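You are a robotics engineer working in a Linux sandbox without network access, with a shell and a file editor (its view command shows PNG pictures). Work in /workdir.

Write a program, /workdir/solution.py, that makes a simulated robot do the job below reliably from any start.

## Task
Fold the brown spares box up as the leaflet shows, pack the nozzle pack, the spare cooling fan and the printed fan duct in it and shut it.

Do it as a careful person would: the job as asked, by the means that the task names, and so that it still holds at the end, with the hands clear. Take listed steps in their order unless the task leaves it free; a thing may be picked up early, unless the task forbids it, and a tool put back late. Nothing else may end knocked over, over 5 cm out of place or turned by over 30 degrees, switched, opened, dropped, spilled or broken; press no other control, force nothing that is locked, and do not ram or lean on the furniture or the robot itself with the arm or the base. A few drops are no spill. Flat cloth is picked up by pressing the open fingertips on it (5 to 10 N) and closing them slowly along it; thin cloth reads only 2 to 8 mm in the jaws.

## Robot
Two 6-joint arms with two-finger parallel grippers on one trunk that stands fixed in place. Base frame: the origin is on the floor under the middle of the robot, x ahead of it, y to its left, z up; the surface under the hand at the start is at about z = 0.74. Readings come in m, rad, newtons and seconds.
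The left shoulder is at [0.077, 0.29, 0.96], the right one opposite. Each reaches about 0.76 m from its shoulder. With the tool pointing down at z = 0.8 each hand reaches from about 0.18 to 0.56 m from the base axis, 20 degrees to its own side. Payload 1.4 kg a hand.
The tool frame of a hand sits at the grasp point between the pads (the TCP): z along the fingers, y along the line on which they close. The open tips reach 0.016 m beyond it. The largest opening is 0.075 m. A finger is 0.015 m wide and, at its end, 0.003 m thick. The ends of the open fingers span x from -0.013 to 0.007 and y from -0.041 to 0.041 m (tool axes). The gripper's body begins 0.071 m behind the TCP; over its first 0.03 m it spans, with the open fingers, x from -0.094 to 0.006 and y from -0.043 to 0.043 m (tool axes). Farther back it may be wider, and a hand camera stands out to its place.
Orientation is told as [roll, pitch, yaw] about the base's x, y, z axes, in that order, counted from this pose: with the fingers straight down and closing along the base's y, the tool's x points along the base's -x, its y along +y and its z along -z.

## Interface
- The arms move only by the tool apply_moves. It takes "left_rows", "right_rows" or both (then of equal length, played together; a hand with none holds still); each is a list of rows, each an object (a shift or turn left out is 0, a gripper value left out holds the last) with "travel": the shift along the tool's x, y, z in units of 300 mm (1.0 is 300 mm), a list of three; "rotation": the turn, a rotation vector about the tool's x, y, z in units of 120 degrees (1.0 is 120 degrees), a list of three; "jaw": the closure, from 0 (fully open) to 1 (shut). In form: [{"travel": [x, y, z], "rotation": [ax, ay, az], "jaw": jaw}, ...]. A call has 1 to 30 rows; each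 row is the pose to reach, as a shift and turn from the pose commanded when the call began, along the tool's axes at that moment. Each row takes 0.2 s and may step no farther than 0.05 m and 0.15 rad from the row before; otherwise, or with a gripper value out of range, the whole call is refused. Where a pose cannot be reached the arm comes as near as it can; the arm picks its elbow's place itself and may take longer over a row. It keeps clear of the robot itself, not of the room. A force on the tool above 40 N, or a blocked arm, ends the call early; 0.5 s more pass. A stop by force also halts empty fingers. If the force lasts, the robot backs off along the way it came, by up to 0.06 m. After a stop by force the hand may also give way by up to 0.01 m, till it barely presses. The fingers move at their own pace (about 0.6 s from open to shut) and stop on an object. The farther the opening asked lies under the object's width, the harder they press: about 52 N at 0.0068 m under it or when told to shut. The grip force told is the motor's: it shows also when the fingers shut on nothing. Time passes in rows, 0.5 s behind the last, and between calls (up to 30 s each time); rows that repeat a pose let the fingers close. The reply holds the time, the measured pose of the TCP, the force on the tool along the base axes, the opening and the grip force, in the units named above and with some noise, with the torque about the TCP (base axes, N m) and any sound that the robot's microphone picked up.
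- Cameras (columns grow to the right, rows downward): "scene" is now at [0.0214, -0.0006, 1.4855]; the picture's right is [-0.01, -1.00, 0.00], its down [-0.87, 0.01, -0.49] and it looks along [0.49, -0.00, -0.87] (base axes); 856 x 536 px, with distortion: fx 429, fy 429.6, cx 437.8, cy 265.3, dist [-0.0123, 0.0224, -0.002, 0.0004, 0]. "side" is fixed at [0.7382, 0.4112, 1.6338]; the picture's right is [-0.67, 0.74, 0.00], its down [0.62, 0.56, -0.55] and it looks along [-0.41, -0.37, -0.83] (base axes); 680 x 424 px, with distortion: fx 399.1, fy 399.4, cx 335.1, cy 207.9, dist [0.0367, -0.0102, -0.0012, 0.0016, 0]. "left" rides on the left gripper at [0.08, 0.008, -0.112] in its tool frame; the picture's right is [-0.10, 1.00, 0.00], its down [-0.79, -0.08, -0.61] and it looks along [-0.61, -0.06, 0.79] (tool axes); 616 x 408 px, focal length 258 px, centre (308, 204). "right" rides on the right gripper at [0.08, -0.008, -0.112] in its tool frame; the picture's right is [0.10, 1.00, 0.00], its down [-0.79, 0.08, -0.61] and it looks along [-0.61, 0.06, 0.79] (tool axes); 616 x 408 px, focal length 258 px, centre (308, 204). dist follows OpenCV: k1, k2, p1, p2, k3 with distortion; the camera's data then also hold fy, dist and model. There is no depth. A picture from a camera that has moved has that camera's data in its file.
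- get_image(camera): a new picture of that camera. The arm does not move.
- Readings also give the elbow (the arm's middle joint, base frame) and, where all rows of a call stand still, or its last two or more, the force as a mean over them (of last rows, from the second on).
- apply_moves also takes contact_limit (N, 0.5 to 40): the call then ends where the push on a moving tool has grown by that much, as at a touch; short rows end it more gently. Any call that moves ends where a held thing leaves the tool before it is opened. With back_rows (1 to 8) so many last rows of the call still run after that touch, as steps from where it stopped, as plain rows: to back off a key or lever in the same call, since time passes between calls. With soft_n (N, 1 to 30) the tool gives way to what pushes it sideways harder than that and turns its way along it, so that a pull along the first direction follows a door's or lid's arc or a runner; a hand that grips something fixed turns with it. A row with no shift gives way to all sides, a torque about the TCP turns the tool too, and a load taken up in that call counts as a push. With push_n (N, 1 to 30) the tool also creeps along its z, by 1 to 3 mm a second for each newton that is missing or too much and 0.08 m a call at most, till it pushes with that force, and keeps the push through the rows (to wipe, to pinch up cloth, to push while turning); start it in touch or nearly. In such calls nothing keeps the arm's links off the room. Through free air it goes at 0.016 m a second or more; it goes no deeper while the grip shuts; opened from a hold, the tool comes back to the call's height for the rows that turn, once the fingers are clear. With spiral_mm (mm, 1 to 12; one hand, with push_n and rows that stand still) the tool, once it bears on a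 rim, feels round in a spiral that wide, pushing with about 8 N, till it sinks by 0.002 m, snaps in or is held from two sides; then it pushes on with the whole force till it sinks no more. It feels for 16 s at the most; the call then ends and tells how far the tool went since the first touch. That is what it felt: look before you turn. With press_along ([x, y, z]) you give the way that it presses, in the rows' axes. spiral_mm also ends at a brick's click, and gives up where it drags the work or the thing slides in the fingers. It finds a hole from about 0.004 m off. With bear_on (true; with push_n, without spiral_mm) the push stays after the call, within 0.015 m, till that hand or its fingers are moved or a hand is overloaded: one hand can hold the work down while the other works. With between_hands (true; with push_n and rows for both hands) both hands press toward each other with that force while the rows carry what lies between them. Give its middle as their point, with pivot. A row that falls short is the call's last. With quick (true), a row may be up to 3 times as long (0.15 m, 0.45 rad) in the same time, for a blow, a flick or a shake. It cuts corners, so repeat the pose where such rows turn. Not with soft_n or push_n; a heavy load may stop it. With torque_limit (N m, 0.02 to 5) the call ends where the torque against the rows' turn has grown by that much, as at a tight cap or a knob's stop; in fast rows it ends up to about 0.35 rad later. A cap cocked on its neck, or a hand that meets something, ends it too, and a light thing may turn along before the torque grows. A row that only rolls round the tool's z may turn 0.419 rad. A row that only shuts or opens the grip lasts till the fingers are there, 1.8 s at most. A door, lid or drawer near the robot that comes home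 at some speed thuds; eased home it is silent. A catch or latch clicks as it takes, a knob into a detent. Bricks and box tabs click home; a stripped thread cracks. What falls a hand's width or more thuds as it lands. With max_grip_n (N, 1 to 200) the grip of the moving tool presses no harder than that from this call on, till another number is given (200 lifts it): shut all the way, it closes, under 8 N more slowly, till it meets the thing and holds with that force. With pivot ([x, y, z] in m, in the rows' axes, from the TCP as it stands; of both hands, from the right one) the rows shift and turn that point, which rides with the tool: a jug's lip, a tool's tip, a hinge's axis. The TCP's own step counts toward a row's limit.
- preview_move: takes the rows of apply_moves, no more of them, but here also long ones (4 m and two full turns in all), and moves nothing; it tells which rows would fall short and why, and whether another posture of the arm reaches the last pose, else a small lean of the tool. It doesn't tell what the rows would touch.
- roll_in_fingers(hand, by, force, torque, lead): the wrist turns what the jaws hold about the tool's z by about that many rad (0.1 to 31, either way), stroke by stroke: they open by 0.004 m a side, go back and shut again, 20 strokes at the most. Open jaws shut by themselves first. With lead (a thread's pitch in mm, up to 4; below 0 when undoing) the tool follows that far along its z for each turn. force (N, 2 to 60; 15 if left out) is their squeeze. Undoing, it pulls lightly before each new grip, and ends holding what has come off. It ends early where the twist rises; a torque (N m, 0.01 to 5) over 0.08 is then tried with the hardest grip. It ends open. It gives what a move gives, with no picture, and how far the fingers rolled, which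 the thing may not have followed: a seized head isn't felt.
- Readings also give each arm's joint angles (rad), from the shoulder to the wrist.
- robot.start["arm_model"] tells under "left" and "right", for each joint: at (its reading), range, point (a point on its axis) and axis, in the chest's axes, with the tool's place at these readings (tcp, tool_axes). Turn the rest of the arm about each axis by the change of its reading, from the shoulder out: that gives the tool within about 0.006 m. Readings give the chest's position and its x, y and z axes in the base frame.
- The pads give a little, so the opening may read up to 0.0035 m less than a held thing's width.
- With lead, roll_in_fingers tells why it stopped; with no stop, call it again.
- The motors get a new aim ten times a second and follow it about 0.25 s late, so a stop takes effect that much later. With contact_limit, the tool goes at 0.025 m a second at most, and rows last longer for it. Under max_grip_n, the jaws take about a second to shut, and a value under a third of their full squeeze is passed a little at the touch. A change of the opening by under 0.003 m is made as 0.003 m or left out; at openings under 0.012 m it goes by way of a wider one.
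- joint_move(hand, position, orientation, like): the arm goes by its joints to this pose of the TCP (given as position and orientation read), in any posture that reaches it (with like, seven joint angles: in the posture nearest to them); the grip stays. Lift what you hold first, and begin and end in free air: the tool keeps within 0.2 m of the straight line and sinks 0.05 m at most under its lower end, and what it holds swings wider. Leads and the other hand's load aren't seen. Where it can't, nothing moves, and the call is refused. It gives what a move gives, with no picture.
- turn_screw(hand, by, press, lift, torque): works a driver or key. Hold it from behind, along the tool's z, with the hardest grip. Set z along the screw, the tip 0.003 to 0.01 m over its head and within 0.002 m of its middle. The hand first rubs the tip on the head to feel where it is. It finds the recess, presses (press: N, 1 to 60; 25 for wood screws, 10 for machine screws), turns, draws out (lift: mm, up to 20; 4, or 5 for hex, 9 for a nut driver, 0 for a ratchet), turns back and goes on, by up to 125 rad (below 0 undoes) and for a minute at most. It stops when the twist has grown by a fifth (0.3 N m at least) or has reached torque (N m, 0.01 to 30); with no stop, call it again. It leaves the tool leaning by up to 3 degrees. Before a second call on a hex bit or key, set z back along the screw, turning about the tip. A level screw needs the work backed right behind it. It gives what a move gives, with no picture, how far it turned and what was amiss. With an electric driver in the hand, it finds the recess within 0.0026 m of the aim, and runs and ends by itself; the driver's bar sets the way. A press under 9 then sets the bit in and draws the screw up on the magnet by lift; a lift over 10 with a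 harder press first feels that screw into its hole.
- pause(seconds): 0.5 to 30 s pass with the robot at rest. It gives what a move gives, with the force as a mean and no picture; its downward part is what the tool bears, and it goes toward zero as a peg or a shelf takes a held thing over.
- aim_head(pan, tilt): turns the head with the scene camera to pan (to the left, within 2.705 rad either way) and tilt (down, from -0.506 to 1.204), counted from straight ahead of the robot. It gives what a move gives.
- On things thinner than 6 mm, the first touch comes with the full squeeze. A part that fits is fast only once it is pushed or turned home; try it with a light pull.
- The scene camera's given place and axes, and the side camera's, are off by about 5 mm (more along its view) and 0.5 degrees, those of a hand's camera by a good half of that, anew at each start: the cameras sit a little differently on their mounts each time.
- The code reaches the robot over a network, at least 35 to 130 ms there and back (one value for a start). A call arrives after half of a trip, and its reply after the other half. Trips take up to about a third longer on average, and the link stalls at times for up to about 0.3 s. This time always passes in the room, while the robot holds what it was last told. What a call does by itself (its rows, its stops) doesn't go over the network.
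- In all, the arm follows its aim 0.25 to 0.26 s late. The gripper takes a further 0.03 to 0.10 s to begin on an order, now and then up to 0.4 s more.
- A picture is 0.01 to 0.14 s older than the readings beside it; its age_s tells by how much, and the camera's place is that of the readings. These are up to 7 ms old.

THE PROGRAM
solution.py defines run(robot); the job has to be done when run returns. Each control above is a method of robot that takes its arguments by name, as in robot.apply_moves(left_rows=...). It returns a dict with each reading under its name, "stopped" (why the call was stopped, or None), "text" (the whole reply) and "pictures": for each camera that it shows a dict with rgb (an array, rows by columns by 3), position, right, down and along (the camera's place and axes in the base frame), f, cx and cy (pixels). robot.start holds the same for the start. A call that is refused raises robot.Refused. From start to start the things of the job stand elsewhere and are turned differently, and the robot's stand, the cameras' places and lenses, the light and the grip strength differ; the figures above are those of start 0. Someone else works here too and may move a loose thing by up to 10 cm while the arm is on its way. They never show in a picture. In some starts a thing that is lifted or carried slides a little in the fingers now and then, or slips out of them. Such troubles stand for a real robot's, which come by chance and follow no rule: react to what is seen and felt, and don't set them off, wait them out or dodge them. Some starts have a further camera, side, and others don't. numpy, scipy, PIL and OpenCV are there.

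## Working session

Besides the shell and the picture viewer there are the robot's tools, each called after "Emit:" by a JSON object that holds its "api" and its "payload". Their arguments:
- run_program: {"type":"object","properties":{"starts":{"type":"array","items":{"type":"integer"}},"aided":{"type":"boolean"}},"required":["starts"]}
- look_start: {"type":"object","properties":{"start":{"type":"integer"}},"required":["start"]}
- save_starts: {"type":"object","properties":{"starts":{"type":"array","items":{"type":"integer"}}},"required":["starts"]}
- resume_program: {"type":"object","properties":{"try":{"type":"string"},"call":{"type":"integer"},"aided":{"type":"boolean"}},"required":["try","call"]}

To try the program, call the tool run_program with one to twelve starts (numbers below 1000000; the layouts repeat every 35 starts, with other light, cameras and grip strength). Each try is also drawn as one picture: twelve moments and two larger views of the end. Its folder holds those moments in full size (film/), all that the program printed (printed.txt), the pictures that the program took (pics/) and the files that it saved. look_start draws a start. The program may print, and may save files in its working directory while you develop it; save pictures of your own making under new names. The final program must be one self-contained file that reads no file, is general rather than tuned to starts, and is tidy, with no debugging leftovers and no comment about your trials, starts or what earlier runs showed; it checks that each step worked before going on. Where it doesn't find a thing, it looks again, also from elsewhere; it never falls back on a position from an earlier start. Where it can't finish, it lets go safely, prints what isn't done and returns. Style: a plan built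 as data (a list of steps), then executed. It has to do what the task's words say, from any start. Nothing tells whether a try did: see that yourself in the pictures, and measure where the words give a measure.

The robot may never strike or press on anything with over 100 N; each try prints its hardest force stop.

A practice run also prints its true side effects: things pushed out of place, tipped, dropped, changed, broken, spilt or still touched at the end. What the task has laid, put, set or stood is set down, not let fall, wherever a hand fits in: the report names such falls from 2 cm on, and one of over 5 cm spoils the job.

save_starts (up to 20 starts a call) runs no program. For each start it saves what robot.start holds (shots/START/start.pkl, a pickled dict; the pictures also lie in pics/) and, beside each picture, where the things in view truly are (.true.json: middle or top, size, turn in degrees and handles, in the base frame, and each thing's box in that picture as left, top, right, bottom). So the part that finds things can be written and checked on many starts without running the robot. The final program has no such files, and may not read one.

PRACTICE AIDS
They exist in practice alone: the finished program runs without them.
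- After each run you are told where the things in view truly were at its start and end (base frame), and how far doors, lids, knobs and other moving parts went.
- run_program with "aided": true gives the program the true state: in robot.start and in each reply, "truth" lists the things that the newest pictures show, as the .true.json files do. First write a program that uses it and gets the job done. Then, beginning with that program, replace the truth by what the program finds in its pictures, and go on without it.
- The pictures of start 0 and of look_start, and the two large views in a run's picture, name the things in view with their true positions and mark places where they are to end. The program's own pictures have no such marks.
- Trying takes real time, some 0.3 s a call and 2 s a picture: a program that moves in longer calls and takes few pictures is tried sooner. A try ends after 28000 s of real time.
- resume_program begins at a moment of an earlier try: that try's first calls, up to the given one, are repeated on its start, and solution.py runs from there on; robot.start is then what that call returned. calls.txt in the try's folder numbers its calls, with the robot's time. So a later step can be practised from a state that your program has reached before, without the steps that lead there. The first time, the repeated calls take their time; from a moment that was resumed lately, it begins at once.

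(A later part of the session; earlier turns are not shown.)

```bash
cd /workdir; cat src/47_find.py src/50_rig.py src/55_survey.py
```

```text
# ---------------------------------------------------------------- finding things

def prism(outline, heights):
    """Corners (m) of an upright solid on this outline (mm)."""
    foot = np.c_[outline, np.zeros(len(outline))]
    return np.vstack([foot, foot + np.outer(np.broadcast_to(heights, len(foot)), Z)]) / 1000


def cuboid(length, width, height):
    return prism(whole([(length / 2, -width / 2), (length / 2, width / 2)]), height)


BOARD = cuboid(120, 290, 9)
PACK, FAN, DUCT = "nozzle pack", "cooling fan", "fan duct"
SPARES = {PACK: cuboid(58, 38, 18), FAN: cuboid(40, 40, 20),
          DUCT: prism(whole([(21, -22), (14, 8), (14, 22)]), (5, 20, 20, 20, 20, 5))}
ALIKE = {PACK: 180, FAN: 90, DUCT: 360}       # degrees of turn after which a spare looks the same


def block_round(solid, foot, yaw):
    return foot + Z * solid[:, 2].max() / 2, about(Z, yaw), np.ptp(solid, axis=0) / 2


class TopView:
    """A picture laid flat on a level plane, round a middle point."""

    def __init__(self, camera, middle, reach, pitch, hidden):
        self.eye, self.middle, self.pitch = camera.p, np.array(middle, float), pitch
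        xs, ys = (np.arange(-r, r, pitch) for r in np.broadcast_to(reach, 2))
        self.points = middle + np.stack(np.broadcast_arrays(xs[:, None], ys, 0.0), -1)
        self.rgb = camera.colours(camera.project(self.points))
        covered = [hidden(camera.p, rows.reshape(-1, 3)) for rows in np.array_split(self.points, 8)]
        self.seen = camera.sees(self.points) & ~np.concatenate(covered).reshape(self.rgb.shape[:2])
        self.warmth, self.light = warmth(self.rgb), self.rgb.sum(-1)

    def brush(self, radius):
        return cv2.getStructuringElement(cv2.MORPH_ELLIPSE, (2 * int(radius / self.pitch) + 1,) * 2)

    def shows_card(self):
        return (self.warmth > 0.13) & (self.warmth < 0.45)

    def shows_mat(self):
        red, green, blue = np.moveaxis(self.rgb, -1, 0)
        return self.seen & (green > 1.25 * red + 4) & (green > 1.05 * blue)

    def shows(self, spare):
        """Where the colours of a spare are: the duct is orange, the fan black, the pack blue round a white label."""
        red, green, blue = np.moveaxis(self.rgb, -1, 0)
        usual = np.percentile(self.light[self.seen], 60) if self.seen.any() else 0
        bluish = self.seen & (blue > 1.35 * red + 8) & (blue > 1.1 * green)
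        if spare == DUCT:
            return self.warmth > 0.46
        if spare == FAN:
            shown = self.seen & (self.light < 0.42 * usual) & ~bluish & (abs(self.warmth) < 0.3)
        else:
            label = (self.light > 1.2 * usual) & (self.warmth < 0.12)
            blue = cv2.morphologyEx(bluish.astype(np.uint8), cv2.MORPH_CLOSE, self.brush(0.005))
            for outline in cv2.findContours(blue, cv2.RETR_EXTERNAL, cv2.CHAIN_APPROX_SIMPLE)[0]:
                cv2.fillConvexPoly(blue, cv2.convexHull(outline), 1)
            shown = (blue > 0) | label & (cv2.dilate(blue, self.brush(0.03)) > 0)
        return cv2.morphologyEx(shown.astype(np.uint8), cv2.MORPH_CLOSE, self.brush(0.012)) > 0

    def find(self, shown, solids, yaws, band, allowed=True):
        """Where a thing of these solids covers what is shown best, with none of it in a band around.

        Returns the fit (1 at best), the thing's foot and its yaw.
        """
        def shadow(points):
            rays = points + self.middle - self.eye
            return (self.eye - self.middle + rays * (self.middle - self.eye)[2] / rays[:, 2:])[:, 1::-1] / self.pitch

        best = -1, self.middle, 0
        for yaw in yaws:
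            outlines = [shadow(solid @ about(Z, yaw).T) for solid in solids]
            half = int(abs(np.vstack(outlines)).max() + band / self.pitch) + 2
            inside = np.zeros((2 * half + 1,) * 2, np.uint8)
            for outline in outlines:
                cv2.fillConvexPoly(inside, cv2.convexHull(np.int32((outline + half) * 16)), 1, shift=4)
            around = cv2.dilate(inside, self.brush(band)) - inside
            pattern = (inside / inside.sum() - around / around.sum()).astype(np.float32) / 2
            evidence = np.pad(np.where(shown, 1, -1) * self.seen, half).astype(np.float32)
            fit = np.where(allowed, cv2.matchTemplate(evidence, pattern, cv2.TM_CCORR), -1)
            if fit.max() > best[0]:
                peak = self.points.reshape(-1, 3)[fit.argmax()]
                plateau = (fit > fit.max() - 0.005) & (norm(self.points - peak) < 0.01)
                best = fit.max(), self.points[plateau].mean(0), yaw
        return best


def find_leaflet(camera, near, hidden):
    """Contrast of the best-fitting leaflet outline, and the middle and yaw of its foot."""
    shares = np.linspace(-0.9, 0.9, 12)[:, None]
    sides = [(Y, Z), (Y, -Z), (Z, Y), (Z, -Y)]
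    border = np.vstack([(shares * along + out) * LEAFLET_SIZE / 2 for along, out in sides])
    outward = np.repeat([out for _, out in sides], len(shares), 0)
    best = 0, (near[0] + 0.2, near[1], 0.0)
    for step, counts, offset in ((0.012, (12, 20, 8), 0.012), (0.004, (5, 5, 5), 0.005)):
        (x, y, yaw), best = best[1], (0, best[1])
        dx, dy, turns = (np.arange(-n, n + 1) * step for n in counts)
        shifts = np.array(list(product(dx, dy, [0])))
        for turned in yaw + 330 * turns:
            middle, axes, _ = leaflet_block(x, y, turned)
            inside, outside = (camera.colours(camera.project(middle + shifts[:, None] + rim @ axes.T))[..., 0]
                               for rim in (border - offset * outward, border + offset * outward))
            contrast = np.clip((inside - outside) / (inside + outside + 20), -0.1, 0.12)
            score = (contrast * ~hidden(camera.p, middle + border @ axes.T)).mean(1)
            if score.max() > best[0]:
                best = score.max(), (*(shifts[score.argmax(), :2] + (x, y)), turned)
    return best


# ---------------------------------------------------------------- moving

class Pose:
    """A pose of the tool, told by the tip of one finger (-1, 1) or the middle between the tips (0)."""

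    def __init__(self, tip, R, gap=OPEN, finger=0, force=(0, 0, 0), torque=(0, 0, 0)):
        self.tip, self.R, self.gap, self.finger = np.array(tip, float), R, gap, finger
        self.force, self.torque = np.array(force, float), np.array(torque, float)

    @property
    def point(self):
        return np.array([0.001, self.finger * max(self.gap, 0) / 2, REACH])

    @property
    def p(self):
        return self.tip - self.R @ self.point

    def changed(self, shift=(0, 0, 0), **changes):
        return Pose(**{**vars(self), "tip": self.tip + shift, **changes})

    def by(self, finger):
        """The same pose, told by another finger."""
        return self.changed(self.R[:, 1] * (finger - self.finger) * self.gap / 2, finger=finger)

    def toward(self, other, share):
        start = vars(self.by(other.finger))
        blend = {key: start[key] + (value - start[key]) * share for key, value in vars(other).items() if key != "R"}
        return Pose(R=self.R @ turn(rotvec(self.R.T @ other.R) * share), **blend)


def tool_axes(fingers, camera=None, closing=None):
    """Tool axes from the fingers' direction and roughly where the camera sits or the jaws close."""
    z = unit(fingers)
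    y = unit(np.cross(z, camera)) if closing is None else unit(closing - z * (z @ closing))
    return np.column_stack([np.cross(y, z), y, z])


DOWN = tool_axes(-Z, camera=-X)


class Rig:
    """The robot, moved by joint paths and by true poses."""

    def __init__(self, robot):
        self.robot = robot
        self.arms = {hand: Arm(hand, robot.start) for hand in HANDS}
        self.belief, self.room = Belief(self.arms), Room(self.arms)
        self.goal = {hand: self.here(hand) for hand in HANDS}
        self.heard = ""

    @property
    def box(self):
        return self.belief.box

    def here(self, hand):
        arm = self.arms[hand]
        p, R = arm.pose()
        return Pose(p + R @ (0.001, 0, REACH), R, arm.gap)

    def take(self, reply):
        for arm in self.arms.values():
            arm.read(reply)
        self.heard += " ".join(line for line in reply["text"].splitlines() if line.startswith("heard"))
        return reply

    def play(self, paths, **options):
        """Run through joint paths {hand: [(readings, gap), ...]}, a row for each entry."""
        while any(paths.values()):
            paths = {hand: self.paced(hand, path) for hand, path in paths.items()}
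            count = max(len(path) for path in paths.values())
            paths = {hand: path + path[-1:] * (count - len(path)) for hand, path in paths.items()}
            rows = {hand + "_rows": self.arms[hand].rows(path[:30]) for hand, path in paths.items()}
            reply = self.take(self.robot.apply_moves(**rows, **options))
            short = re.search(r"\(row (\d+):.*short by", reply["text"])
            if reply["stopped"] and not short:
                for hand, arm in self.arms.items():
                    arm.aim_here()
                    arm.adrift, self.goal[hand] = True, self.here(hand)
                raise (Slipped if "left the tool" in reply["stopped"] else Setback)(reply["stopped"])
            if short:
                for hand in paths:
                    arm = self.arms[hand]
                    arm.wanted, arm.aim, arm.aim_pose = arm.aims[min(int(short[1]), len(arm.aims)) - 1]
                    arm.adrift, self.goal[hand] = True, self.here(hand)
                raise Setback("a move fell short")
            paths = {hand: path[30:] for hand, path in paths.items()}

    def paced(self, hand, path):
        """The path with rows put in wherever a step would be too long."""
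        arm, out = self.arms[hand], []
        last, last_pose = arm.wanted, arm.chain(arm.wanted)
        for q, gap in path:
            p, R = arm.chain(q)[:2]
            count = int(max(norm(p - last_pose[0]) / 0.036, norm(rotvec(last_pose[1].T @ R)) / 0.11,
                            abs(q - last).max() / 0.14)) + 1
            out += [(last + (q - last) * k / count, gap) for k in range(1, count + 1)]
            last, last_pose = q, (p, R)
        return out

    def joint_path(self, hand, poses):
        arm, path = self.arms[hand], []
        q = arm.q
        for pose in poses:
            q, short = arm.solve(pose.p, pose.R, q)
            if short > 0.03:
                raise Setback(f"the {hand} arm does not reach")
            aim = q + arm.straining(q, pose.tip, pose.force, pose.torque)
            path.append((np.clip(aim, arm.limits[0] + 0.01, arm.limits[1] - 0.01), pose.gap))
        return path

    def follow(self, step=0.008, squeeze=200, bite=0.0, **routes):
        """Take each hand through its poses in straight lines, by about step (m) a row.

        The jaws aim bite (m) under the poses' gap, and press with squeeze (N) at most.
        """
        routes = {hand: [self.goal[hand]] + (r if isinstance(r, list) else [r]) for hand, r in routes.items()}
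        legs = max(len(r) for r in routes.values())
        routes = {hand: r + r[-1:] * (legs - len(r)) for hand, r in routes.items()}
        dense = {hand: [] for hand in routes}
        for k in range(legs - 1):
            count = int(max(max(norm(a.p - b.p), 0.06 * norm(rotvec(a.R.T @ b.R)), abs(a.gap - b.gap) / 2,
                                norm(a.force - b.force) * step / 4) / step
                            for a, b in (r[k:k + 2] for r in routes.values()))) + 1
            for hand, r in routes.items():
                dense[hand] += [r[k].toward(r[k + 1], (j + 1) / count) for j in range(count)]
        paths = {hand: self.joint_path(hand, poses) for hand, poses in dense.items()}
        self.goal.update({hand: r[-1] for hand, r in routes.items()})
        self.play({hand: [(q, gap - bite) for q, gap in path] for hand, path in paths.items()}, max_grip_n=squeeze)

    def persist(self, hand, pose, step, rows=1):
        """Go to the pose even though what the fingers touch gives way meanwhile."""
        for _ in range(3):
            with suppress(Slipped):
                return self.follow(step, **{hand: [pose] * rows})

    def insist(self, hand, pose, most, step=0.005, **grip):
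        """Go to the pose against a resistance of up to `most` N; returns how far it is missed."""
        force = self.goal[hand].force
        for _ in range(4):
            self.follow(step, **grip, **{hand: pose.changed(force=force)})
            miss = pose.tip - self.here(hand).by(pose.finger).tip
            if norm(miss) < 0.002 or norm(force) > 0.99 * most:
                break
            force = force + 0.8 * self.arms[hand].stiffness(pose.tip) @ miss
            force *= min(1, most / norm(force))
        return miss

    def wait(self, seconds):
        self.take(self.robot.pause(seconds=seconds))

    def swing(self, hand, postures, gap):
        """Go by the joints through these postures."""
        path, last = [], self.arms[hand].wanted
        for q in postures:
            count = int(abs(q - last).max() / 0.1) + 1
            path += [(last + (q - last) * k / count, gap) for k in range(1, count + 1)]
            last = q
        self.play({hand: path})
        self.goal[hand] = self.here(hand)

    def other_balls(self, hand):
        other = self.arms[OTHER[hand]]
        return balls(other, other.q, other.gap)

    def posture(self, hand, pose, within=0.001):
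        """Readings that reach the pose, or None."""
        arm = self.arms[hand]
        bearing = np.arctan2(*(pose.p - arm.points[0])[1::-1])
        for seed in (arm.q, arm.facing(bearing)):
            q, short = arm.solve(pose.p, pose.R, seed)
            if short < within:
                return q
        return None

    def bears(self, hand, q, pose):
        """Whether the arm can be aimed as far beyond the posture as the pose's force needs."""
        arm = self.arms[hand]
        if not pose.force.any():
            return True
        strain = arm.straining(q, pose.tip, pose.force, pose.torque)
        room = block_distance(balls(arm, q + strain, pose.gap), *TRUNK) - RADII
        return abs(strain).max() < 0.44 and room.min() > 0.005

    def rehearse(self, hand, poses, touching=NAMES):
        """Postures for as many of the poses as the arm can go through, and its least margin up to each.

        The hand may touch the panels named in touching, and those that lie flat.
        """
        arm, q = self.arms[hand], self.posture(hand, poses[0])
        postures, margins, touching = [], [1.0], [*touching, *self.box.flat()]
        for pose in poses if q is not None else ():
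            before = q
            q, short = arm.solve(pose.p, pose.R, q)
            margin = min((q - arm.limits[0]).min(), (arm.limits[1] - q).min(), (q[2] - 0.15) / 2,
                         30 * self.room.clearance(hand, q, pose.gap),
                         0.06 + 20 * (self.box.distance(balls(arm, q, pose.gap), touching) - RADII).min())
            if short > 0.001 or abs(q - before).max() > 1.2 or margin < 0.06 or not self.bears(hand, q, pose):
                break
            postures.append(q)
            margins.append(min(margin, margins[-1]))
        return postures, margins[1:]

    def ease(self, hand, poses, touching=NAMES):
        """The least margin with which an arm goes through all these poses, 0 if it cannot."""
        postures, margins = self.rehearse(hand, poses, touching)
        return margins[-1] if len(postures) == len(poses) else 0.0

    def go(self, hand, pose):
        """Bring the hand to the pose through free air."""
        q = self.posture(hand, pose, 0.01)
        if q is None:
            raise Setback(f"the {hand} arm does not reach")
        self.go_to_posture(hand, q, pose.gap)
        self.goal[hand] = pose

    def go_to_posture(self, hand, q, gap):
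        arm = self.arms[hand]
        way = self.room.route(hand, arm.wanted, q, max(gap, arm.gap), self.box, self.other_balls(hand))
        self.swing(hand, way, gap)
        if arm.adrift:
            p, R = arm.aim_pose
            angles = Rotation.from_matrix(R @ np.diag([-1.0, 1.0, -1.0])).as_euler("xyz")
            self.take(self.robot.joint_move(hand=hand, position=p.tolist(), orientation=angles.tolist(),
                                            like=np.insert(arm.aim, 2, 0).tolist()))
            arm.adrift = False

    def look(self, name, guesses=(lambda: None,), suspects=()):
        """Take in a picture of the box; one that does not bear out where the box should be changes nothing."""
        camera, belief = self.picture(name), self.belief
        before = belief.snapshot()
        edges = belief.see_best(camera, name, guesses, self.room.hides)
        if name in HANDS:
            edges = belief.mend(belief.reseat(edges, name, self.room.hides), name, self.room.hides, suspects)
        fits = edges.fits()
        seen_log(self,name,before,edges,fits)
        if fits.sum() < max(25, 0.45 * len(fits)):
            belief.go_back(before)
            raise Setback("the box is not as it was thought to be")
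        return camera

    def gauge(self, hand, name, low, high):
        """Look how far a crease stands, which should be somewhere from low to high."""
        angles = np.linspace(high, low, int((high - low) / 18) + 2)
        self.look(hand, [partial(self.belief.expect, 8, **{name: angle}) for angle in angles], [name])
        return self.box[name]

    def picture(self, name):
        camera = Camera(self.robot.get_image(camera=name)["pictures"][name])
        if name in HANDS:
            arm = self.arms[name]
            R = camera.R @ arm.eye_axes.T
            p, _, points, axes = arm.chain(arm.q)
            crept = np.r_[camera.p - R @ arm.eye - arm.told[0], rotvec(R @ arm.told[1].T)]
            arm.q = arm.q + np.linalg.lstsq(arm.jacobian(p, points, axes), crept, rcond=0.02)[0]
            arm.told = camera.p - R @ arm.eye, R
            self.belief.fade_play(name)
        self.belief.set_camera(camera, name)
        camera.mark_robot(self.room.hides)
        return camera


# ---------------------------------------------------------------- getting ready

GLANCES = ((0.1, 1.0), (0.5, 1.0), (-0.4, 1.0), (0.1, 0.75))      # pan and tilt of the head
LID_CHOICES = [dict(back=88, lid=93, flap=87), dict(back=87, lid=83, flap=55), dict(back=85, lid=65, flap=60),
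               *[dict(back=back, lid=lid, flap=60) for back in (50, 68, 85) for lid in (20, 45)],
               *[dict(back=back, lid=0, flap=60) for back in (0, 16, 32, 48)]]
FOLD_CHOICES = [LID_CHOICES,
                [dict(front=front, top=35, inner=83) for front in (54, 70)] + [dict(front=54, top=2, inner=93)]
                 + [dict(front=90, top=90, inner=90)],
                *[[{name: angle} for angle in range(0, 101, 16)] for name in NAMES[1:]]]
BLANK_MIDDLE = (0, 50, 0)


class Surveyor(Rig):
    """Finds the things on the table."""

    def __init__(self, robot):
        super().__init__(robot)
        self.table_edge, self.glance, self.spares = 0.0, None, {}
        self.stowed = {}          # place (mm) and yaw in the box of each spare that is packed
        self.carrying = None      # name of the spare in the right hand, with the side and pitch of the grip
        for hand in HANDS:
            self.belief.see_fingers(Camera(robot.start["pictures"][hand]), hand)

    def park(self, *hands):
        for hand in hands or HANDS:
            side = 1 if hand == "left" else -1
            R = tool_axes(-Z, camera=np.array([-1, -0.6 * side, 0]))
            self.go(hand, Pose((0.30, side * 0.48, 0.98), R, 0.0 if self.carrying and hand == "right" else OPEN))

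    def search(self, what, find):
        """Turn the head from glance to glance till find succeeds on its picture."""
        for glance in sorted(GLANCES, key=lambda g: g != self.glance):
            if glance != self.glance:
                self.take(self.robot.aim_head(pan=glance[0], tilt=glance[1]))
                self.belief.forget_scene()
                self.glance = glance
            if find(self.picture("scene")):
                return
        raise Setback(f"the {what} is not to be seen")

    def find_box(self, camera):
        near = self.box.p
        view = TopView(camera, (near[0], near[1], TABLE), (0.3, 0.5), 0.004, self.room.hides)
        if "board" in self.room.blocks:
            view.seen &= block_distance(view.points, *self.room.blocks["board"]) > 0.006
        panels = [(self.box.corners(name) - near) @ self.box.R for name in NAMES]
        for most, enough in ((40, 0.7), (180, 0.4))[not self.box.angles.any():]:
            yaws = round(self.box.yaw) + np.arange(-most, most, 4)
            fit, foot, yaw = view.find(view.shows_card(), panels, yaws, 0.016, view.points[..., 0] > self.table_edge)
            log('  box',f'{fit:.2f}',fm(foot,1e3),yaw)
            if fit > enough:
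                break
        if fit > 0.4:
            self.belief.place(foot[0], foot[1], yaw)
        return fit > 0.4

    def find_surroundings(self, camera):
        view = TopView(camera, (0.5, 0.0, TABLE), (0.4, 0.65), 0.004, self.room.hides)
        mat = view.points[view.shows_mat()]
        self.table_edge = (np.percentile(mat[:, 0], 1) if len(mat) > 500 else self.box.p[0] - 0.1) - 0.017
        contrast, leaflet = find_leaflet(camera, self.box.p, self.room.hides)
        view.seen &= self.box.distance(view.points) > 0.008
        fit, foot, yaw = view.find(view.warmth > 0.13, [BOARD], range(0, 180, 3), 0.012,
                                   view.points[..., 0] > self.table_edge)
        log('  room',f'{contrast:.3f}',fm(leaflet,1,3),f'board {fit:.2f}',fm(foot,1e3),yaw,f'edge {self.table_edge:.3f}')
        self.room.blocks.update(leaflet=leaflet_block(*leaflet), board=block_round(BOARD, foot, yaw))
        return contrast > 0.04 and fit > 0.45

    def ground(self, place):
        """The point of the board or else the table under this place."""
        on_board = block_distance(np.r_[place[:2], TABLE + 0.004], *self.room.blocks["board"]) < 0
        return np.r_[place[:2], TABLE + BOARD[:, 2].max() * on_board]

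    def find_spare(self, name, camera, near=None, reach=0.3, pitch=0.002):
        near = self.room.blocks["board"][0] if near is None else near
        view = TopView(camera, self.ground(near), reach, pitch, self.room.hides)
        fit, foot, yaw = view.find(view.shows(name), [SPARES[name]], range(0, ALIKE[name], 4), 0.008,
                                   view.points[..., 0] > self.table_edge)
        log('  spare',name,f'{fit:.2f}',fm(foot,1e3),yaw)
        if fit > 0.45:
            self.note_spare(name, self.ground(foot), yaw)
        return fit > 0.45

    def note_spare(self, name, foot, yaw):
        self.spares[name], self.room.blocks[name] = (foot, yaw), block_round(SPARES[name], foot, yaw)

    def survey(self):
        self.park()
        self.search("box", self.find_box)
        self.look("scene")
        self.search("leaflet, the board or a spare", lambda camera: self.find_surroundings(camera)
                    and all([self.find_spare(name, camera) for name in SPARES]))

    def view(self, hand="left"):
        """Bring a hand's camera to where it overlooks the whole box."""
        middle = self.box.at(0, 70, 0)
        toward = unit((middle - self.arms[hand].points[0]) * (1, 1, 0))
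        poses = [Pose(middle + height * Z - back * toward, about(Z, np.degrees(np.arcsin(toward[1]))) @ about(Y, pitch) @ DOWN)
                 for back in (0.06, 0.12, 0.18, 0.24) for height, pitch in ((0.25, 0), (0.22, 0), (0.19, 0), (0.2, -15))]
        self.go(hand, max(poses, key=lambda pose: min(self.ease(hand, [pose], ()), 0.12)))

    def refind_box(self):
        """Find the box anew after something unforeseen, with the angles of the creases that were being bent."""
        self.search("box", self.find_box)
        unsure = [choices for choices in FOLD_CHOICES if self.belief.spread(next(iter(choices[0]))) > 20]
        self.belief.loosen(0, 0, 5)
        self.belief.distrust_arms()
        self.view()
        for choices in unsure[:1]:
            self.look("left", [partial(self.belief.expect, 8, **choice) for choice in choices])
        self.look("left")
        self.park("left")

    def calibrate(self, hand):
        """Look at the blank from several sides, which shows how this arm's readings err."""
        side = 1 if hand == "left" else -1
        middle = self.box.at(*BLANK_MIDDLE) + (0.03 if hand == "left" else -0.13) * Y
        views = [((0, 0, 0.15), 0, 0, -15), ((0, 0.06, 0.09), 30, 25, -10), ((0.02, -0.08, 0.07), -30, -25, -10),
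                 ((-0.03, 0, 0.06), -80, 0, -20), ((0, 0.04, 0.05), -20, -25, -25), ((-0.05, 0.05, 0.07), -50, 15, -30)]
        seen = 0
        for shift, yaw, roll, pitch in views:
            R = about(Z, side * yaw) @ about(X, side * roll) @ about(Y, pitch) @ DOWN
            for nearer in (0, 0.05, 0.1):
                pose = Pose(middle + np.array(shift) * (1, side, 1), R)
                pose = pose.changed(nearer * unit((self.arms[hand].points[0] - middle) * (1, 1, 0)))
                if self.ease(hand, [pose]) > 0.1:
                    self.go(hand, pose)
                    self.look(hand)
                    seen += 1
                    break
        self.park(hand)
        if seen < 3:
            raise Setback(f"the {hand} arm does not reach the box")
```

```bash
cd /workdir; sed -n 1,300p src/60_fold.py
```

```text
# ---------------------------------------------------------------- folding

SETTING = 10          # seconds for which a crease is held bent


def rest_angle(peak):
    """Where a crease springs back to after it was held at this angle."""
    return max(0.0, 0.61 * peak - 2.3)


def peak_for(rest):
    return (rest + 2.3) / 0.61


def pinch_course(length, start, inset, most_lean, peak):
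    """Panel angle, lean of the hand and gap (degrees, mm) while a panel is pinched up.

    One fingertip presses on the card inset mm inside the crease. The other finger takes the panel's edge, and
    the hand leans over so that the edge need not slide on it until the panel is steep enough to do so.
    """
    def edge(angle):
        return np.array([inset + length * cos(angle) + 1.4 * sin(angle), length * sin(angle) - 1.4 * cos(angle) - 1.4])

    course, height = [], max(edge(start)[1], 0)
    for angle in np.arange(start, peak + 2, 2.0):
        corner = edge(angle)
        lean = np.degrees(np.arctan2(corner[1], corner[0]) - np.arcsin(min(1, height / norm(corner))))
        if lean > most_lean and angle - most_lean < 42:
            break
        lean = min(max([lean, min(angle - 55, 30)] + [row[1] for row in course[-1:]]), most_lean)
        closing = np.array([cos(lean), sin(lean)])
        if corner @ closing < 4:
            break
        across = (inset * sin(angle) + 1.4 + 1.4 * cos(angle)) / sin(angle - lean) if angle > 90 + lean else np.inf
        course.append((angle, lean, across if angle > 90 + lean else corner @ closing))
    return course


def held(box, name, spot, heading, flip, gap=0.0):
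    """The hand with a panel between its pads: tips at spot, fingers toward heading (mm and degrees, lying flat)."""
    axes = box.turns[INDEX[name]]
    R = tool_axes(axes @ (cos(heading), sin(heading), 0), closing=flip * axes[:, 2])
    return Pose(box.at(*spot, 0, on=name) + 0.006 * R[:, 0], R, gap)


class Folder(Surveyor):
    """Folds single creases."""

    def __init__(self, robot):
        super().__init__(robot)
        self.lane = None      # how far inside the table's edge the box has to lie at least, and at what y
        self.tried = []       # pinches made; one that has to be made again is made in another way if it can be

    def plan_pinch(self, hand, name, length, start, insets, peak, places, leans):
        """The way of pinching that gets the panel farthest: inset, place along the crease, finger, pitch, lean."""
        ways, touching = [], moved_by(name)
        for inset, along, inner, pitch in product(insets, places, (1, -1), (0, -15, -30)):
            crease = Crease(self.box, name, along)
            for lean in leans:
                course = pinch_course(length, start, inset, lean, peak)
                rows = course[:-1:8] + course[-1:]
                wide = self.pinch_pose(crease, inset, inner, pitch, (0, rows[0][1], rows[0][2] + 12), 22, 0.3 * (start < 9))
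                poses = [self.pinch_pose(crease, inset, inner, pitch, row, 22) for row in rows]
                ease = self.ease(hand, [wide] + poses, touching)
                if ease:
                    score = min(course[-1][0], peak) + 40 * min(ease, 0.3) - abs(pitch) / 5 - abs(along) / 20
                    score -= 15 * self.tried.count((name, round(start / 15), inner, pitch))
                    ways.append((score - abs(inset - insets[0]) / 3, inset, along, inner, pitch, lean))
                    break
        if not ways:
            raise Setback(f"the {hand} arm does not reach the {name}")
        return max(ways)[1:]

    @staticmethod
    def pinch_pose(crease, inset, inner, pitch, row, press=0.0, share=0.0):
        _, lean, gap = row
        force = -press * crease.up
        return Pose(crease.at(-inset, 0, 1.4), crease.astride(90 + lean, inner, pitch), min(gap / 1000, OPEN), inner,
                    force, np.cross(crease.way(lean) * share * gap / 1000, force))

    def pinch(self, hand, name, length, peak, insets, places=(0,), steepest=60):
        """One stroke that bends a panel up from card that lies on the table; returns the angle reached."""
        start = max(0.0, self.box[name])
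        leans = [lean for lean in (60, 50, 45, 40, 35, 30, 25, 20) if lean <= min(steepest, 45 if start < 9 else 60)]
        inset, along, inner, pitch, lean = self.plan_pinch(hand, name, length, start, insets, peak, places, leans)
        course = pinch_course(length, start, inset, lean, peak)
        self.tried.append((name, round(start / 15), inner, pitch))
        log('  pinch',name,f'start {start:.0f} inset {inset:.0f}',along,inner,pitch,lean,np.round(course[-1]))

        def pose(row, *load):
            return self.pinch_pose(crease, inset, inner, pitch, row, *load)

        def extent(box):
            corners = np.vstack([box.corners(n) for n in moved_by(name) if abs(AXIS[INDEX[n]] @ AXIS[INDEX[name]]) > 0.5])
            return ((corners - crease.origin) @ np.column_stack([crease.out, crease.up])).max(0) * 1000

        crease = Crease(self.box, name, along)
        width, height = extent(self.box)
        wide = (*course[0][:2], max(course[0][2], inset + width) + 12)
        aside = crease.out * max(0, wide[2] - 75) / 1000
        over = crease.up * (height + 22) / 1000 + aside
        self.go(hand, pose(wide).changed(over))
        self.look(hand)
        crease = Crease(self.box, name, along)
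        flat = 0.2 * (start < 9)
        self.belief.unsettle(name)
        self.follow(0.005, **{hand: [pose(wide).changed(over), pose(wide).changed(0.005 * crease.up + aside),
                                     pose(wide).changed(0.003 * crease.up), pose(wide).changed(-0.001 * crease.up),
                                     pose(wide, 22, 1.5 * flat)]})
        self.follow(0.002, 10, 0.006, **{hand: [pose(course[0], 22, flat)] * 3})
        trace('bite',self,hand)
        rest, lean = rest_angle(course[-1][0]), course[-1][1]
        width, height = extent(self.box.folded(**{name: rest}))
        loose = (rest, 0.4 * lean, min(74, inset + max(width, 0) + 14))
        away = pose(loose).changed(crease.up * (max(height, length) + 15) / 1000)
        try:
            self.follow(0.006, 10, 0.005, **{hand: [pose(row, 22) for row in course[2:-1:3] + course[-1:]]})
            trace('bent',self,hand)
            self.wait(SETTING)
            self.follow(**{hand: [pose((0, lean, course[-1][2] + 6), 15), pose(loose, 12), pose(loose), away]})
        except Setback:
            self.follow(**{hand: [self.goal[hand].by(inner).changed(0.004 * crease.up, gap=OPEN), away.changed(0.01 * Z, gap=OPEN)]})
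        trace('off',self,hand)
        self.belief.loosen(0.006, 2)
        if course[-1][0] > 130:
            self.belief.expect(10, **{ear: self.box[ear] for ear in moved_by(name)[1:]})
        return course[-1][0]

    def raise_panel(self, hand, name, length, rest, enough, inside=(3, 45), beyond=10, **options):
        """Pinch a panel up till it stays at an angle of enough or more, aiming at rest."""
        for _ in range(8):
            start = max(0.0, self.box[name])
            if start >= enough:
                return
            beyond += 6 * (start > enough - 12)
            inset = inside[0] if start < 9 else np.clip(63 - length * cos(start), *inside)
            insets = [inset] + [inset - less for less in (8, 16) if inset - less > inside[0]]
            peak = peak_for(rest) + beyond if rest < 92 or start > 50 else 105
            peak = self.pinch(hand, name, length, peak, insets, **options)
            self.gauge(hand, name, min(start, 60), max(start, rest_angle(peak - 0.8 * beyond)))
        if self.box[name] < enough:
            raise Setback(f"the {name} does not stay up")

    def grip_card(self, hand, wide, shut):
        """Move in on a panel with the fingers apart and shut them on its faces."""
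        self.follow(0.005, **{hand: [wide.changed(-0.03 * wide.R[:, 2]), wide]})
        self.follow(0.004, **{hand: [shut] * 3})
        trace('grip %.1f' % (self.arms[hand].gap*1e3),self,hand)
        if not 0.0007 < self.arms[hand].gap < 0.005:
            raise Setback("the fingers have missed the card")

    def plan_ear(self, hand, name, peak, holds):
        """The grip on an ear's faces that turns it farthest, its angles and the arm's postures."""
        sx, sy = np.sign(PIVOT[INDEX[name], :2])
        ways, start = [], self.box[name]
        for pitch, flip in product((0, 12, -12, 24, -24), (1, -1)):
            grip = (sx * 117, sy * 106), 90 + 90 * sx + pitch, flip
            for first in (start, start + 12, start + 24):
                angles = np.linspace(first, peak, int((peak - first) / 8) + 2)
                poses = [held(self.box.folded(**{name: a}), name, *grip, CARD) for a in angles]
                postures, margins = self.rehearse(hand, poses, moved_by(name))
                if len(postures) > 2:
                    room = min(self.plan_pin(OTHER[hand], *holds, postures[::3])[0], 0.3)
                    score = angles[len(postures) - 1] + 20 * min(margins[-1], 0.3) - (first - start) / 4 - abs(pitch) / 5
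                    ways.append((score + 30 * room + 1000 * min(room, 0), -len(ways), grip, angles[:len(postures)], postures))
                    break
        if not ways:
            raise Setback(f"the {hand} arm does not reach the {name}")
        return max(ways)[2:]

    def bend_ear(self, hand, name, peak):
        """Grip an ear by its faces and turn it inward while the other hand holds the box; returns the angle reached."""
        side, sx = "side" + name[-1], np.sign(PIVOT[INDEX[name], 0])
        holds = [(-sx * 55, -92, 1.4)], (-20, -35)
        grip, angles, postures = self.plan_ear(hand, name, peak, holds)
        log('  bend',name,fm(np.hstack(grip)),np.round(angles[[0,-1]]))

        def pose(angle, gap=0.0, back=0.0, upright=True):
            there = held(self.box.folded(**{name: angle, side: 88 if upright else self.box[side]}), name, *grip, gap)
            return there.changed(-back * there.R[:, 2], force=-2 * Z * (upright and not gap))

        wide = 0.024 + (angles[0] - self.box[name]) / 900
        self.go(hand, pose(angles[0], wide, 0.035, False))
        self.pin(OTHER[hand], holds[0], 10, holds[1], postures[::3])
        self.look(hand)
        self.belief.unsettle(name)
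        self.grip_card(hand, pose(angles[0], wide, upright=False), pose(angles[0], upright=False))
        self.follow(**{hand: [pose(angle) for angle in angles]})
        trace('bent',self,'lr')
        self.wait(SETTING)
        rest = max(rest_angle(angles[-1]), angles[0])
        self.follow(**{hand: [pose(angle) for angle in np.linspace(angles[-1], rest, 6)]})
        self.follow(**{hand: [pose(rest, 0.024)] * 3 + [pose(rest, 0.024, 0.035)]})
        self.unpin(OTHER[hand])
        self.park(OTHER[hand])
        trace('off',self,hand)
        self.belief.loosen(0.005, 2, 3)
        return angles[-1]

    def fold_ear(self, hand, name):
        for _ in range(4):
            start = self.box[name]
            if start > 82:
                return
            peak = self.bend_ear(hand, name, peak_for(92))
            self.gauge(hand, name, start, max(start, rest_angle(peak)))
        raise Setback(f"the {name} does not stay in")

    def box_course(self):
        """The box on its way to lying square in its lane, within easy reach and clear of board and leaflet."""
        box, (inside, y) = self.box, self.lane
        middle = box.at(*BLANK_MIDDLE)
        rim = (np.einsum("nij,nj->ni", box.turns[EDGE_PANEL], EDGE_POINT) + box.shifts[EDGE_PANEL] - middle)[::4] @ box.R
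        xs, ys = self.table_edge + np.arange(inside, 0.3, 0.01), np.arange(0.08, 0.42, 0.01)
        grid, course = np.array(list(product(xs, ys, [middle[2]]))), []
        handy = np.array([0.41, y + 0.05, middle[2]])
        for yaw in np.linspace(box.yaw, 0, int(abs(box.yaw) / 10) + 2)[1:]:
            R = about(Z, yaw)
            room = [block_distance(grid[:, None] + rim @ R.T, *self.room.blocks[name]) for name in ("board", "leaflet")]
            cost = norm((grid - handy) * (2, 1, 0)) + 30 * np.maximum(0.025 - np.min(room, (0, 2)), 0)
            course.append(Box(grid[cost.argmin()] - R @ BLANK_MIDDLE / 1000, R, box.angles))
        return course

    def slide_box(self, hand, course):
        """Grip a raised side and take the box along as much of the course as the arm can."""
        def poses(name, along, pitch, flip):
            sx = AWAY[INDEX[name], 0]
            return [held(box, name, (sx * 119, along), 90 + 90 * sx + pitch, flip) for box in [self.box] + course]

        def worth(way):
            postures, margins = self.rehearse(hand, poses(*way))
            return len(postures) + min(margins[-1], 0.4) - abs(way[2]) / 300 - abs(way[1]) / 600 if postures else 0

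        sides = [name for name in ("sideL", "sideR") if self.box[name] > 25]
        way = max(product(sides, (0, 25, -25), (0, 20, -20), (1, -1)), key=worth)
        count = int(worth(way) + 0.2)
        log('  slide',way,count,len(course),fm(course[-1].p,1e3))
        if count < 2:
            raise Setback(f"the {hand} arm cannot move the box")

        def opened(pose, back):
            return pose.changed(-back * pose.R[:, 2], gap=0.03)

        self.go(hand, opened(poses(*way)[0], 0.04))
        self.look(hand)
        stroke = poses(*way)[:count]
        self.grip_card(hand, opened(stroke[0], 0), stroke[0])
        self.follow(0.006, **{hand: [pose.changed(force=-Z) for pose in stroke[1:]]})
        trace('slid',self,hand)
        self.follow(**{hand: [opened(stroke[-1], 0)] * 3 + [opened(stroke[-1], 0.04)]})
        self.belief.place(*course[count - 2].p[:2], course[count - 2].yaw, 0.008, 4)
        self.look(hand)
        trace('off',self,hand)

    def lay_box(self, hand, *lane):
        self.lane = lane
        for _ in range(6):
            course = self.box_course()
            if abs(self.box.yaw) < 5 and (abs(course[-1].p - self.box.p) < (0.012, 0.03, 1)).all():
                return
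            self.slide_box(hand, course)
        raise Setback("the box does not slide into place")

    def pin_pose(self, spot, yaw, lean, pitch):
        return Pose(self.box.at(*spot), self.box.R @ about(X, -lean) @ about(Z, yaw) @ about(Y, pitch) @ DOWN, 0.0)

    def plan_pin(self, hand, spots, leans, others=(), boxes=()):
        """The worth and the way of holding the box down on one of these spots (mm), leaning toward the lid by one of leans.

        The hand stays clear of the other arm in the postures others, and of the box as it will be in boxes.
        """
        others = [balls(self.arms[OTHER[hand]], q, 0.04) for q in others]

        def worth(way):
            there = self.pin_pose(*way).changed(0.003 * Z)
            postures, margins = self.rehearse(hand, [there], ())
            if not postures:
                return -2
            points = balls(self.arms[hand], postures[0], 0.0)
            aloof = norm(points - there.tip) > 0.02
            room = min([self.room.clearance(hand, postures[0], 0.0, other=other) for other in others]
                       + [(box.distance(points) - RADII)[aloof].min() + 0.01 for box in boxes])
            return min(margins[0], 0.3) + 15 * min(room, 0.02) + way[3] / 300 - abs(way[2] - leans[0]) / 300 - abs(way[1]) / 1500

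        return max((worth(way), way) for way in product(spots, (0, 45, -45, 180, 135, -135), leans, (0, -15, -30)))

    def pin(self, hand, spots, push, leans, others=(), boxes=()):
        """Hold the box down with the shut fingertips."""
        worth, way = self.plan_pin(hand, spots, leans, [*others, self.arms[OTHER[hand]].q], boxes)
        log('  pin',way,round(worth,2))
        if worth < -0.05:
            raise Setback(f"the {hand} hand finds no place to hold the box down")
        self.go(hand, self.pin_pose(*way).changed(0.04 * Z))
        self.look(hand)
        there = self.pin_pose(*way)
        self.follow(0.005, **{hand: [there.changed(0.015 * Z), there.changed(-0.002 * Z), there.changed(force=-push * Z)]})
        trace('pinned',self,hand)

    def unpin(self, hand):
        there = self.goal[hand].changed(force=(0, 0, 0))
```

```bash
cd /workdir; sed -n 301,540p src/60_fold.py
```

```text
        self.follow(0.005, **{hand: [there, there.changed(0.04 * Z)]})

    def staple(self, hand):
        """Push the front wall upright with one finger, roll its inner wall down with the other and squeeze them."""
        wall, inner = self.box["front"], self.box["inner"]

        def poses(finger, lean, pitch):
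            crease, out = Crease(self.box, "front", -15), []
            for w in (wall - 10, wall, 65, 77, 89):
                tilt, over = np.interp(w, (53, 89), (38, 28)), np.interp(w, (53, 89), (0.008, 0.012))
                R, tip = crease.astride(90 - tilt, finger, pitch), crease.at(55.6, w, -1.4) - over * crease.way(max(w, 90 - tilt))
                out.append(Pose(tip, R, 0.034, -finger))
            for t, i, reach, tilt, gap, inward, down in ((0, 112, 29, 28, 0.035, 2, 2), (0, 128, 33, (28 + lean) / 2, 0.034, 1, 5),
                                                         (20, 132, 36, lean, 0.023, 0, 7)):
                tip = self.box.folded(front=89, top=t, inner=i).at(-15, -124.7 - reach, -1.4, on="inner")
                R = crease.astride(90 - tilt, finger, pitch)
                out.append(Pose(tip, R, gap, finger, self.box.R @ (0, inward, -down)))
            out.append(Pose(crease.at(18, 90, 3), R, 0.008, force=-4 * Z))
            return [out[0].changed(0.06 * Z)] + out

        way = max(product((1, -1), (0, 10, 20), (-45, -35)),
                  key=lambda w: min(self.ease(hand, poses(*w)), 0.3) - w[1] / 100)
        log('  staple',way,self.ease(hand, poses(*way)))
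        self.go(hand, poses(*way)[0].changed(gap=0.05))
        self.look(hand)
        stroke = poses(*way)
        self.belief.unsettle("front", "top", "inner")
        self.follow(**{hand: stroke[:2]})
        for pose in stroke[2:-4]:
            self.insist(hand, pose, 4, 0.003)
            trace('wall '+fm(self.box.R.T@self.goal[hand].force,1,1),self,hand)
        self.follow(0.002, **{hand: stroke[-4:-2]})
        trace('tuck',self,hand)
        self.wait(1)
        self.follow(0.002, **{hand: stroke[-2:]})
        trace('close',self,hand)
        self.follow(0.003, bite=0.009, **{hand: [stroke[-1]] * 3})
        self.wait(3)
        trace('squeeze',self,hand)
        self.unpin(OTHER[hand])
        loose = stroke[-1].changed(-0.004 * Z, gap=0.014, force=(0, 0, 0))
        self.follow(0.002, **{hand: [self.here(hand).changed(gap=0.014), loose]})
        trace('loose',self,hand)
        self.belief.expect(3, sideL=89, sideR=89, fearL=90, fearR=90)
        self.belief.expect(4, front=89, top=50, inner=121)

    def press_ridge(self, hand):
        """Press the top of the roll down with the slanted edge of the shut fingers."""
        other = self.other_balls(hand)

        def pose(along, heading, lean):
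            toward = self.box.R @ (cos(heading), sin(heading), 0)
            R = tool_axes(-Z * cos(lean) - toward * sin(lean), camera=-toward)
            return Pose(self.box.at(along, -63.5, 54) , R, 0.0)

        def worth(way):
            postures, margins = self.rehearse(hand, [pose(*way)], ("front", "top", "inner", "fearL", "fearR"))
            if not postures:
                return -1
            room = self.room.clearance(hand, postures[0], 0.0, other=other)
            return min(margins[0], 0.3) + 10 * min(room, 0.03)

        way = max(product((70, 55), range(50, 131, 20), (22,)), key=worth)
        log('  press',way,worth(way))
        there = pose(*way)
        back = there.changed(0.025 * Z + 0.04 * self.box.R[:, 1])
        self.go(hand, back)
        self.look(hand)
        there = pose(*way)
        self.belief.unsettle("front", "top", "inner")
        self.follow(0.004, **{hand: [there.changed(0.012 * Z), there.changed(-0.002 * Z)]})
        holder, holding, self.heard = OTHER[hand], self.goal[OTHER[hand]], ""

        def press(push):
            self.persist(hand, there.changed(-0.003 * Z, force=-push * Z), 0.003)
            self.wait(2)
            trace('press %d' % push,self,'lr')

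        def close(gap):
            self.persist(holder, holding.changed(gap=gap), 0.002, 5)

        press(22)
        for gap, push in ((0.0103, 26), (0.0095, 26), (0.0087, 28), (0.0079, 28), (0.0095, 32)):
            close(gap)
            press(push)
            if "click" in self.heard:
                close(0.016)
                press(30)
                press(33)
                break
        self.follow(0.003, **{hand: [there, there.changed(0.012 * Z), back, back.changed(self.box.R @ (0, 0.07, 0.04))]})
        free = self.here(holder).changed(gap=0.03)
        if "click" not in self.heard:
            free = free.changed(-0.014 * self.box.R[:, 1], gap=OPEN)
        self.follow(0.004, **{holder: [free] * 3 + [free.changed(0.06 * Z)]})
        trace('off',self,'lr')

    def lift_lid(self, hand):
        """Lift the lid by its flap, so that the back wall's crease gives and a finger finds room behind the lid."""
        flap = self.box["flap"]
        if self.box["back"] > 22:
            return

        def stages(steepest):
            ways = np.linspace((self.box["back"], self.box["lid"]), (steepest - flap + 6, 6), 6)
            return [self.box.folded(back=b, lid=l, flap=min(flap, steepest - b - l)) for b, l in ways]

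        def worth(way):
            steepest, *grip = way
            poses = [held(box, "flap", *grip, CARD) for box in stages(steepest)]
            return min(self.ease(hand, poses, moved_by("back")), 0.25) + steepest / 300 - abs(grip[1] + 90) / 500

        steepest, *grip = way = max(product((125, 115), [(0, 272), (-30, 272)], (-90, -75, -60, -105), (1, -1)), key=worth)
        log('  back',way,worth(way))
        postures = self.rehearse(hand, [held(box, "flap", *grip, CARD) for box in stages(steepest)], moved_by("back"))[0]
        self.pin(OTHER[hand], [(0, -5, 1.4), (30, -10, 1.4), (-30, -10, 1.4)], 12, (-20, -30), postures[-1:])

        def pose(box, gap=0.0, back=0.0):
            there = held(box, "flap", *grip, gap)
            return there.changed(-back * there.R[:, 2])

        self.go(hand, pose(self.box, 0.024, 0.035))
        self.look(hand)
        way = stages(steepest)
        self.belief.unsettle("back", "lid")
        self.grip_card(hand, pose(way[0], 0.024), pose(way[0]))
        self.follow(**{hand: [pose(box) for box in way[1:]]})
        trace('lift',self,'lr')
        self.wait(SETTING)
        rest = self.box.folded(back=rest_angle(way[-1]["back"]) - 6, lid=0)
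        self.follow(**{hand: [pose(way[-2]), pose(rest)]})
        self.follow(**{hand: [pose(rest, 0.045)] * 3 + [pose(rest, 0.045, 0.04)]})
        self.unpin(OTHER[hand])
        trace('off',self,'lr')
        self.belief.expect(6, back=rest["back"], lid=0, flap=flap)
        self.look(hand)
        if self.box["back"] < 20:
            raise Setback("the lid does not stay lifted")

    def sweep(self, hand, last):
        """Push the lid from behind till the back wall stands and the lid's crease is at the last angle."""
        back, lid = self.box["back"], min(self.box["lid"], last - 10)
        course = [(back, lid, 105), ((back + 90) / 2, lid + 3, 100), (88, lid + 8, 80),
                  (90, max(lid + 8, min(last - 8, 42)), 52), (88, last, 46)]

        def poses(finger, pitch):
            out = []
            for k, (b, l, reach) in enumerate(course):
                tip = self.box.folded(back=b, lid=l).at(0, 118.1 + reach, -1.4, on="lid")
                R = Crease(self.box, "back").astride(np.interp(b + l, (40, 110), (40, 48)), finger, pitch)
                out.append(Pose(tip, R, 0.062 if k < 4 else 0.055, finger))
            behind = out[0].changed(self.box.R @ (0, 0.035, 0))
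            return [behind.changed(self.box.R @ (0, 0.02, 0.04)), behind] + out

        way = max(product((1, -1), (0, -15, -30)), key=lambda w: min(self.ease(hand, poses(*w), moved_by("back")), 0.3) + w[1] / 300)
        postures = self.rehearse(hand, poses(*way), moved_by("back"))[0]
        log('  sweep',way,self.ease(hand, poses(*way), moved_by("back")))
        self.pin(OTHER[hand], [(0, -65.7, 50.4)], 10, (-45, -40), postures[-1:],
                 [self.box.folded(back=88, lid=angle) for angle in (last - 15, last)])
        self.go(hand, poses(*way)[0])
        stroke = poses(*way)
        self.belief.unsettle("back", "lid")
        self.follow(**{hand: stroke[:4]})
        trace('swept',self,'lr')
        for pose in stroke[4:]:
            self.insist(hand, pose, 4)
            trace('swept '+fm(self.box.R.T@self.goal[hand].force,1,1),self,'lr')
        self.belief.expect(2, back=88)
        self.belief.expect(6, lid=last)

    def stand_lid(self, hand):
        self.sweep(hand, 38)
        self.wait(SETTING)
        here = self.goal[hand].changed(force=(0, 0, 0))
        self.follow(**{hand: here.changed(self.box.R @ (0, 0.13, 0.02))})
        self.unpin(OTHER[hand])
        trace('off',self,'lr')
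        self.belief.expect(6, back=47, lid=20)
        self.look(hand)
        if self.box["back"] < 38:
            raise Setback("the back wall does not stay up")

    def tuck_flap(self, hand):
        """Push the flap's edge in over the front wall with the side of the fingers, and let the other hand shut the lid."""
        pusher = OTHER[hand]
        out, block = self.goal[hand].changed(force=(0, 0, 0)), self.goal[pusher]

        def pitched(y, z, lean, pitch):
            return Pose(self.box.at(0, y, z), self.box.R @ about(X, lean) @ about(Y, pitch) @ DOWN, 0.0)

        paddle = partial(pitched, pitch=max((0, -10, -20, -30), key=lambda pitch: pitch / 300 + min(
            self.ease(hand, [pitched(-100, 70, 15, pitch), pitched(-55, 63, 15, pitch)]), 0.25)))
        log('  paddle',paddle.keywords)

        def cradle(lid, forward, down):
            return block.changed(tip=self.box.folded(back=89, lid=lid).at(0, 162, -1.4, on="lid"), force=self.box.R @ (0, -forward, -down))

        def lid_angle():
            tip = self.here(pusher).by(block.finger).tip - Crease(self.box, "lid").origin
            return np.degrees(np.arctan2(norm(tip[:2] @ self.box.R[:2, 1:2]), tip[2] - CARD / 2))

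        self.follow(0.005, **{pusher: cradle(66, 0.5, 2.5)})
        self.follow(0.005, **{hand: [out, out.changed(self.box.R @ (0, -0.03, 0.012)), paddle(-100, 70, 15)]})
        with suppress(Setback):
            self.look(hand)
        log('  tuck',fm([self.box["lid"],self.box["flap"],self.box['back']]))
        self.belief.unsettle("back", "lid")
        self.follow(0.003, **{hand: paddle(-88, 74, 15)})
        for y, z, push in ((-72, 68, 1), (-61, 64, 1.5)):
            self.follow(0.003, **{pusher: cradle(66, push, 2.5)})
            self.insist(hand, paddle(y, z, 17), 5, 0.003)
            trace('flap '+fm(self.box.R.T@self.goal[hand].force,1,1),self,'lr')
        self.insist(hand, paddle(-60, 57, 17), 5, 0.003)
        trace('low',self,'lr')
        for down in (5, 7, 9, 12, 15, 18):
            self.follow(0.003, **{pusher: cradle(72, 1.5, down)})
            rubbing = self.goal[hand]
            self.follow(0.004, **{hand: [rubbing.changed(self.box.R[:, 0] * shift) for shift in (0.012, -0.012, 0)]})
            trace('push %d %.0f' % (down, lid_angle()),self,'lr')
            if lid_angle() > 79:
                break
        else:
            raise Setback("the flap does not go in")
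        self.follow(0.004, **{hand: paddle(-92, 66, 25), pusher: cradle(82, 0, 6)})
        trace('out',self,'lr')
        for down in (6, 8, 10, 12):
            self.follow(0.002, **{pusher: cradle(90, 0, down)})
            trace('home %.0f' % lid_angle(),self,'lr')
            if lid_angle() > 89:
                break
        self.wait(SETTING)
        free = self.here(pusher).by(block.finger)
        self.follow(0.003, **{pusher: [free, free.changed(0.004 * Z, gap=OPEN), free.changed(self.box.R @ (0, 0.05, 0.04), gap=OPEN)]})
        trace('off',self,'lr')
```

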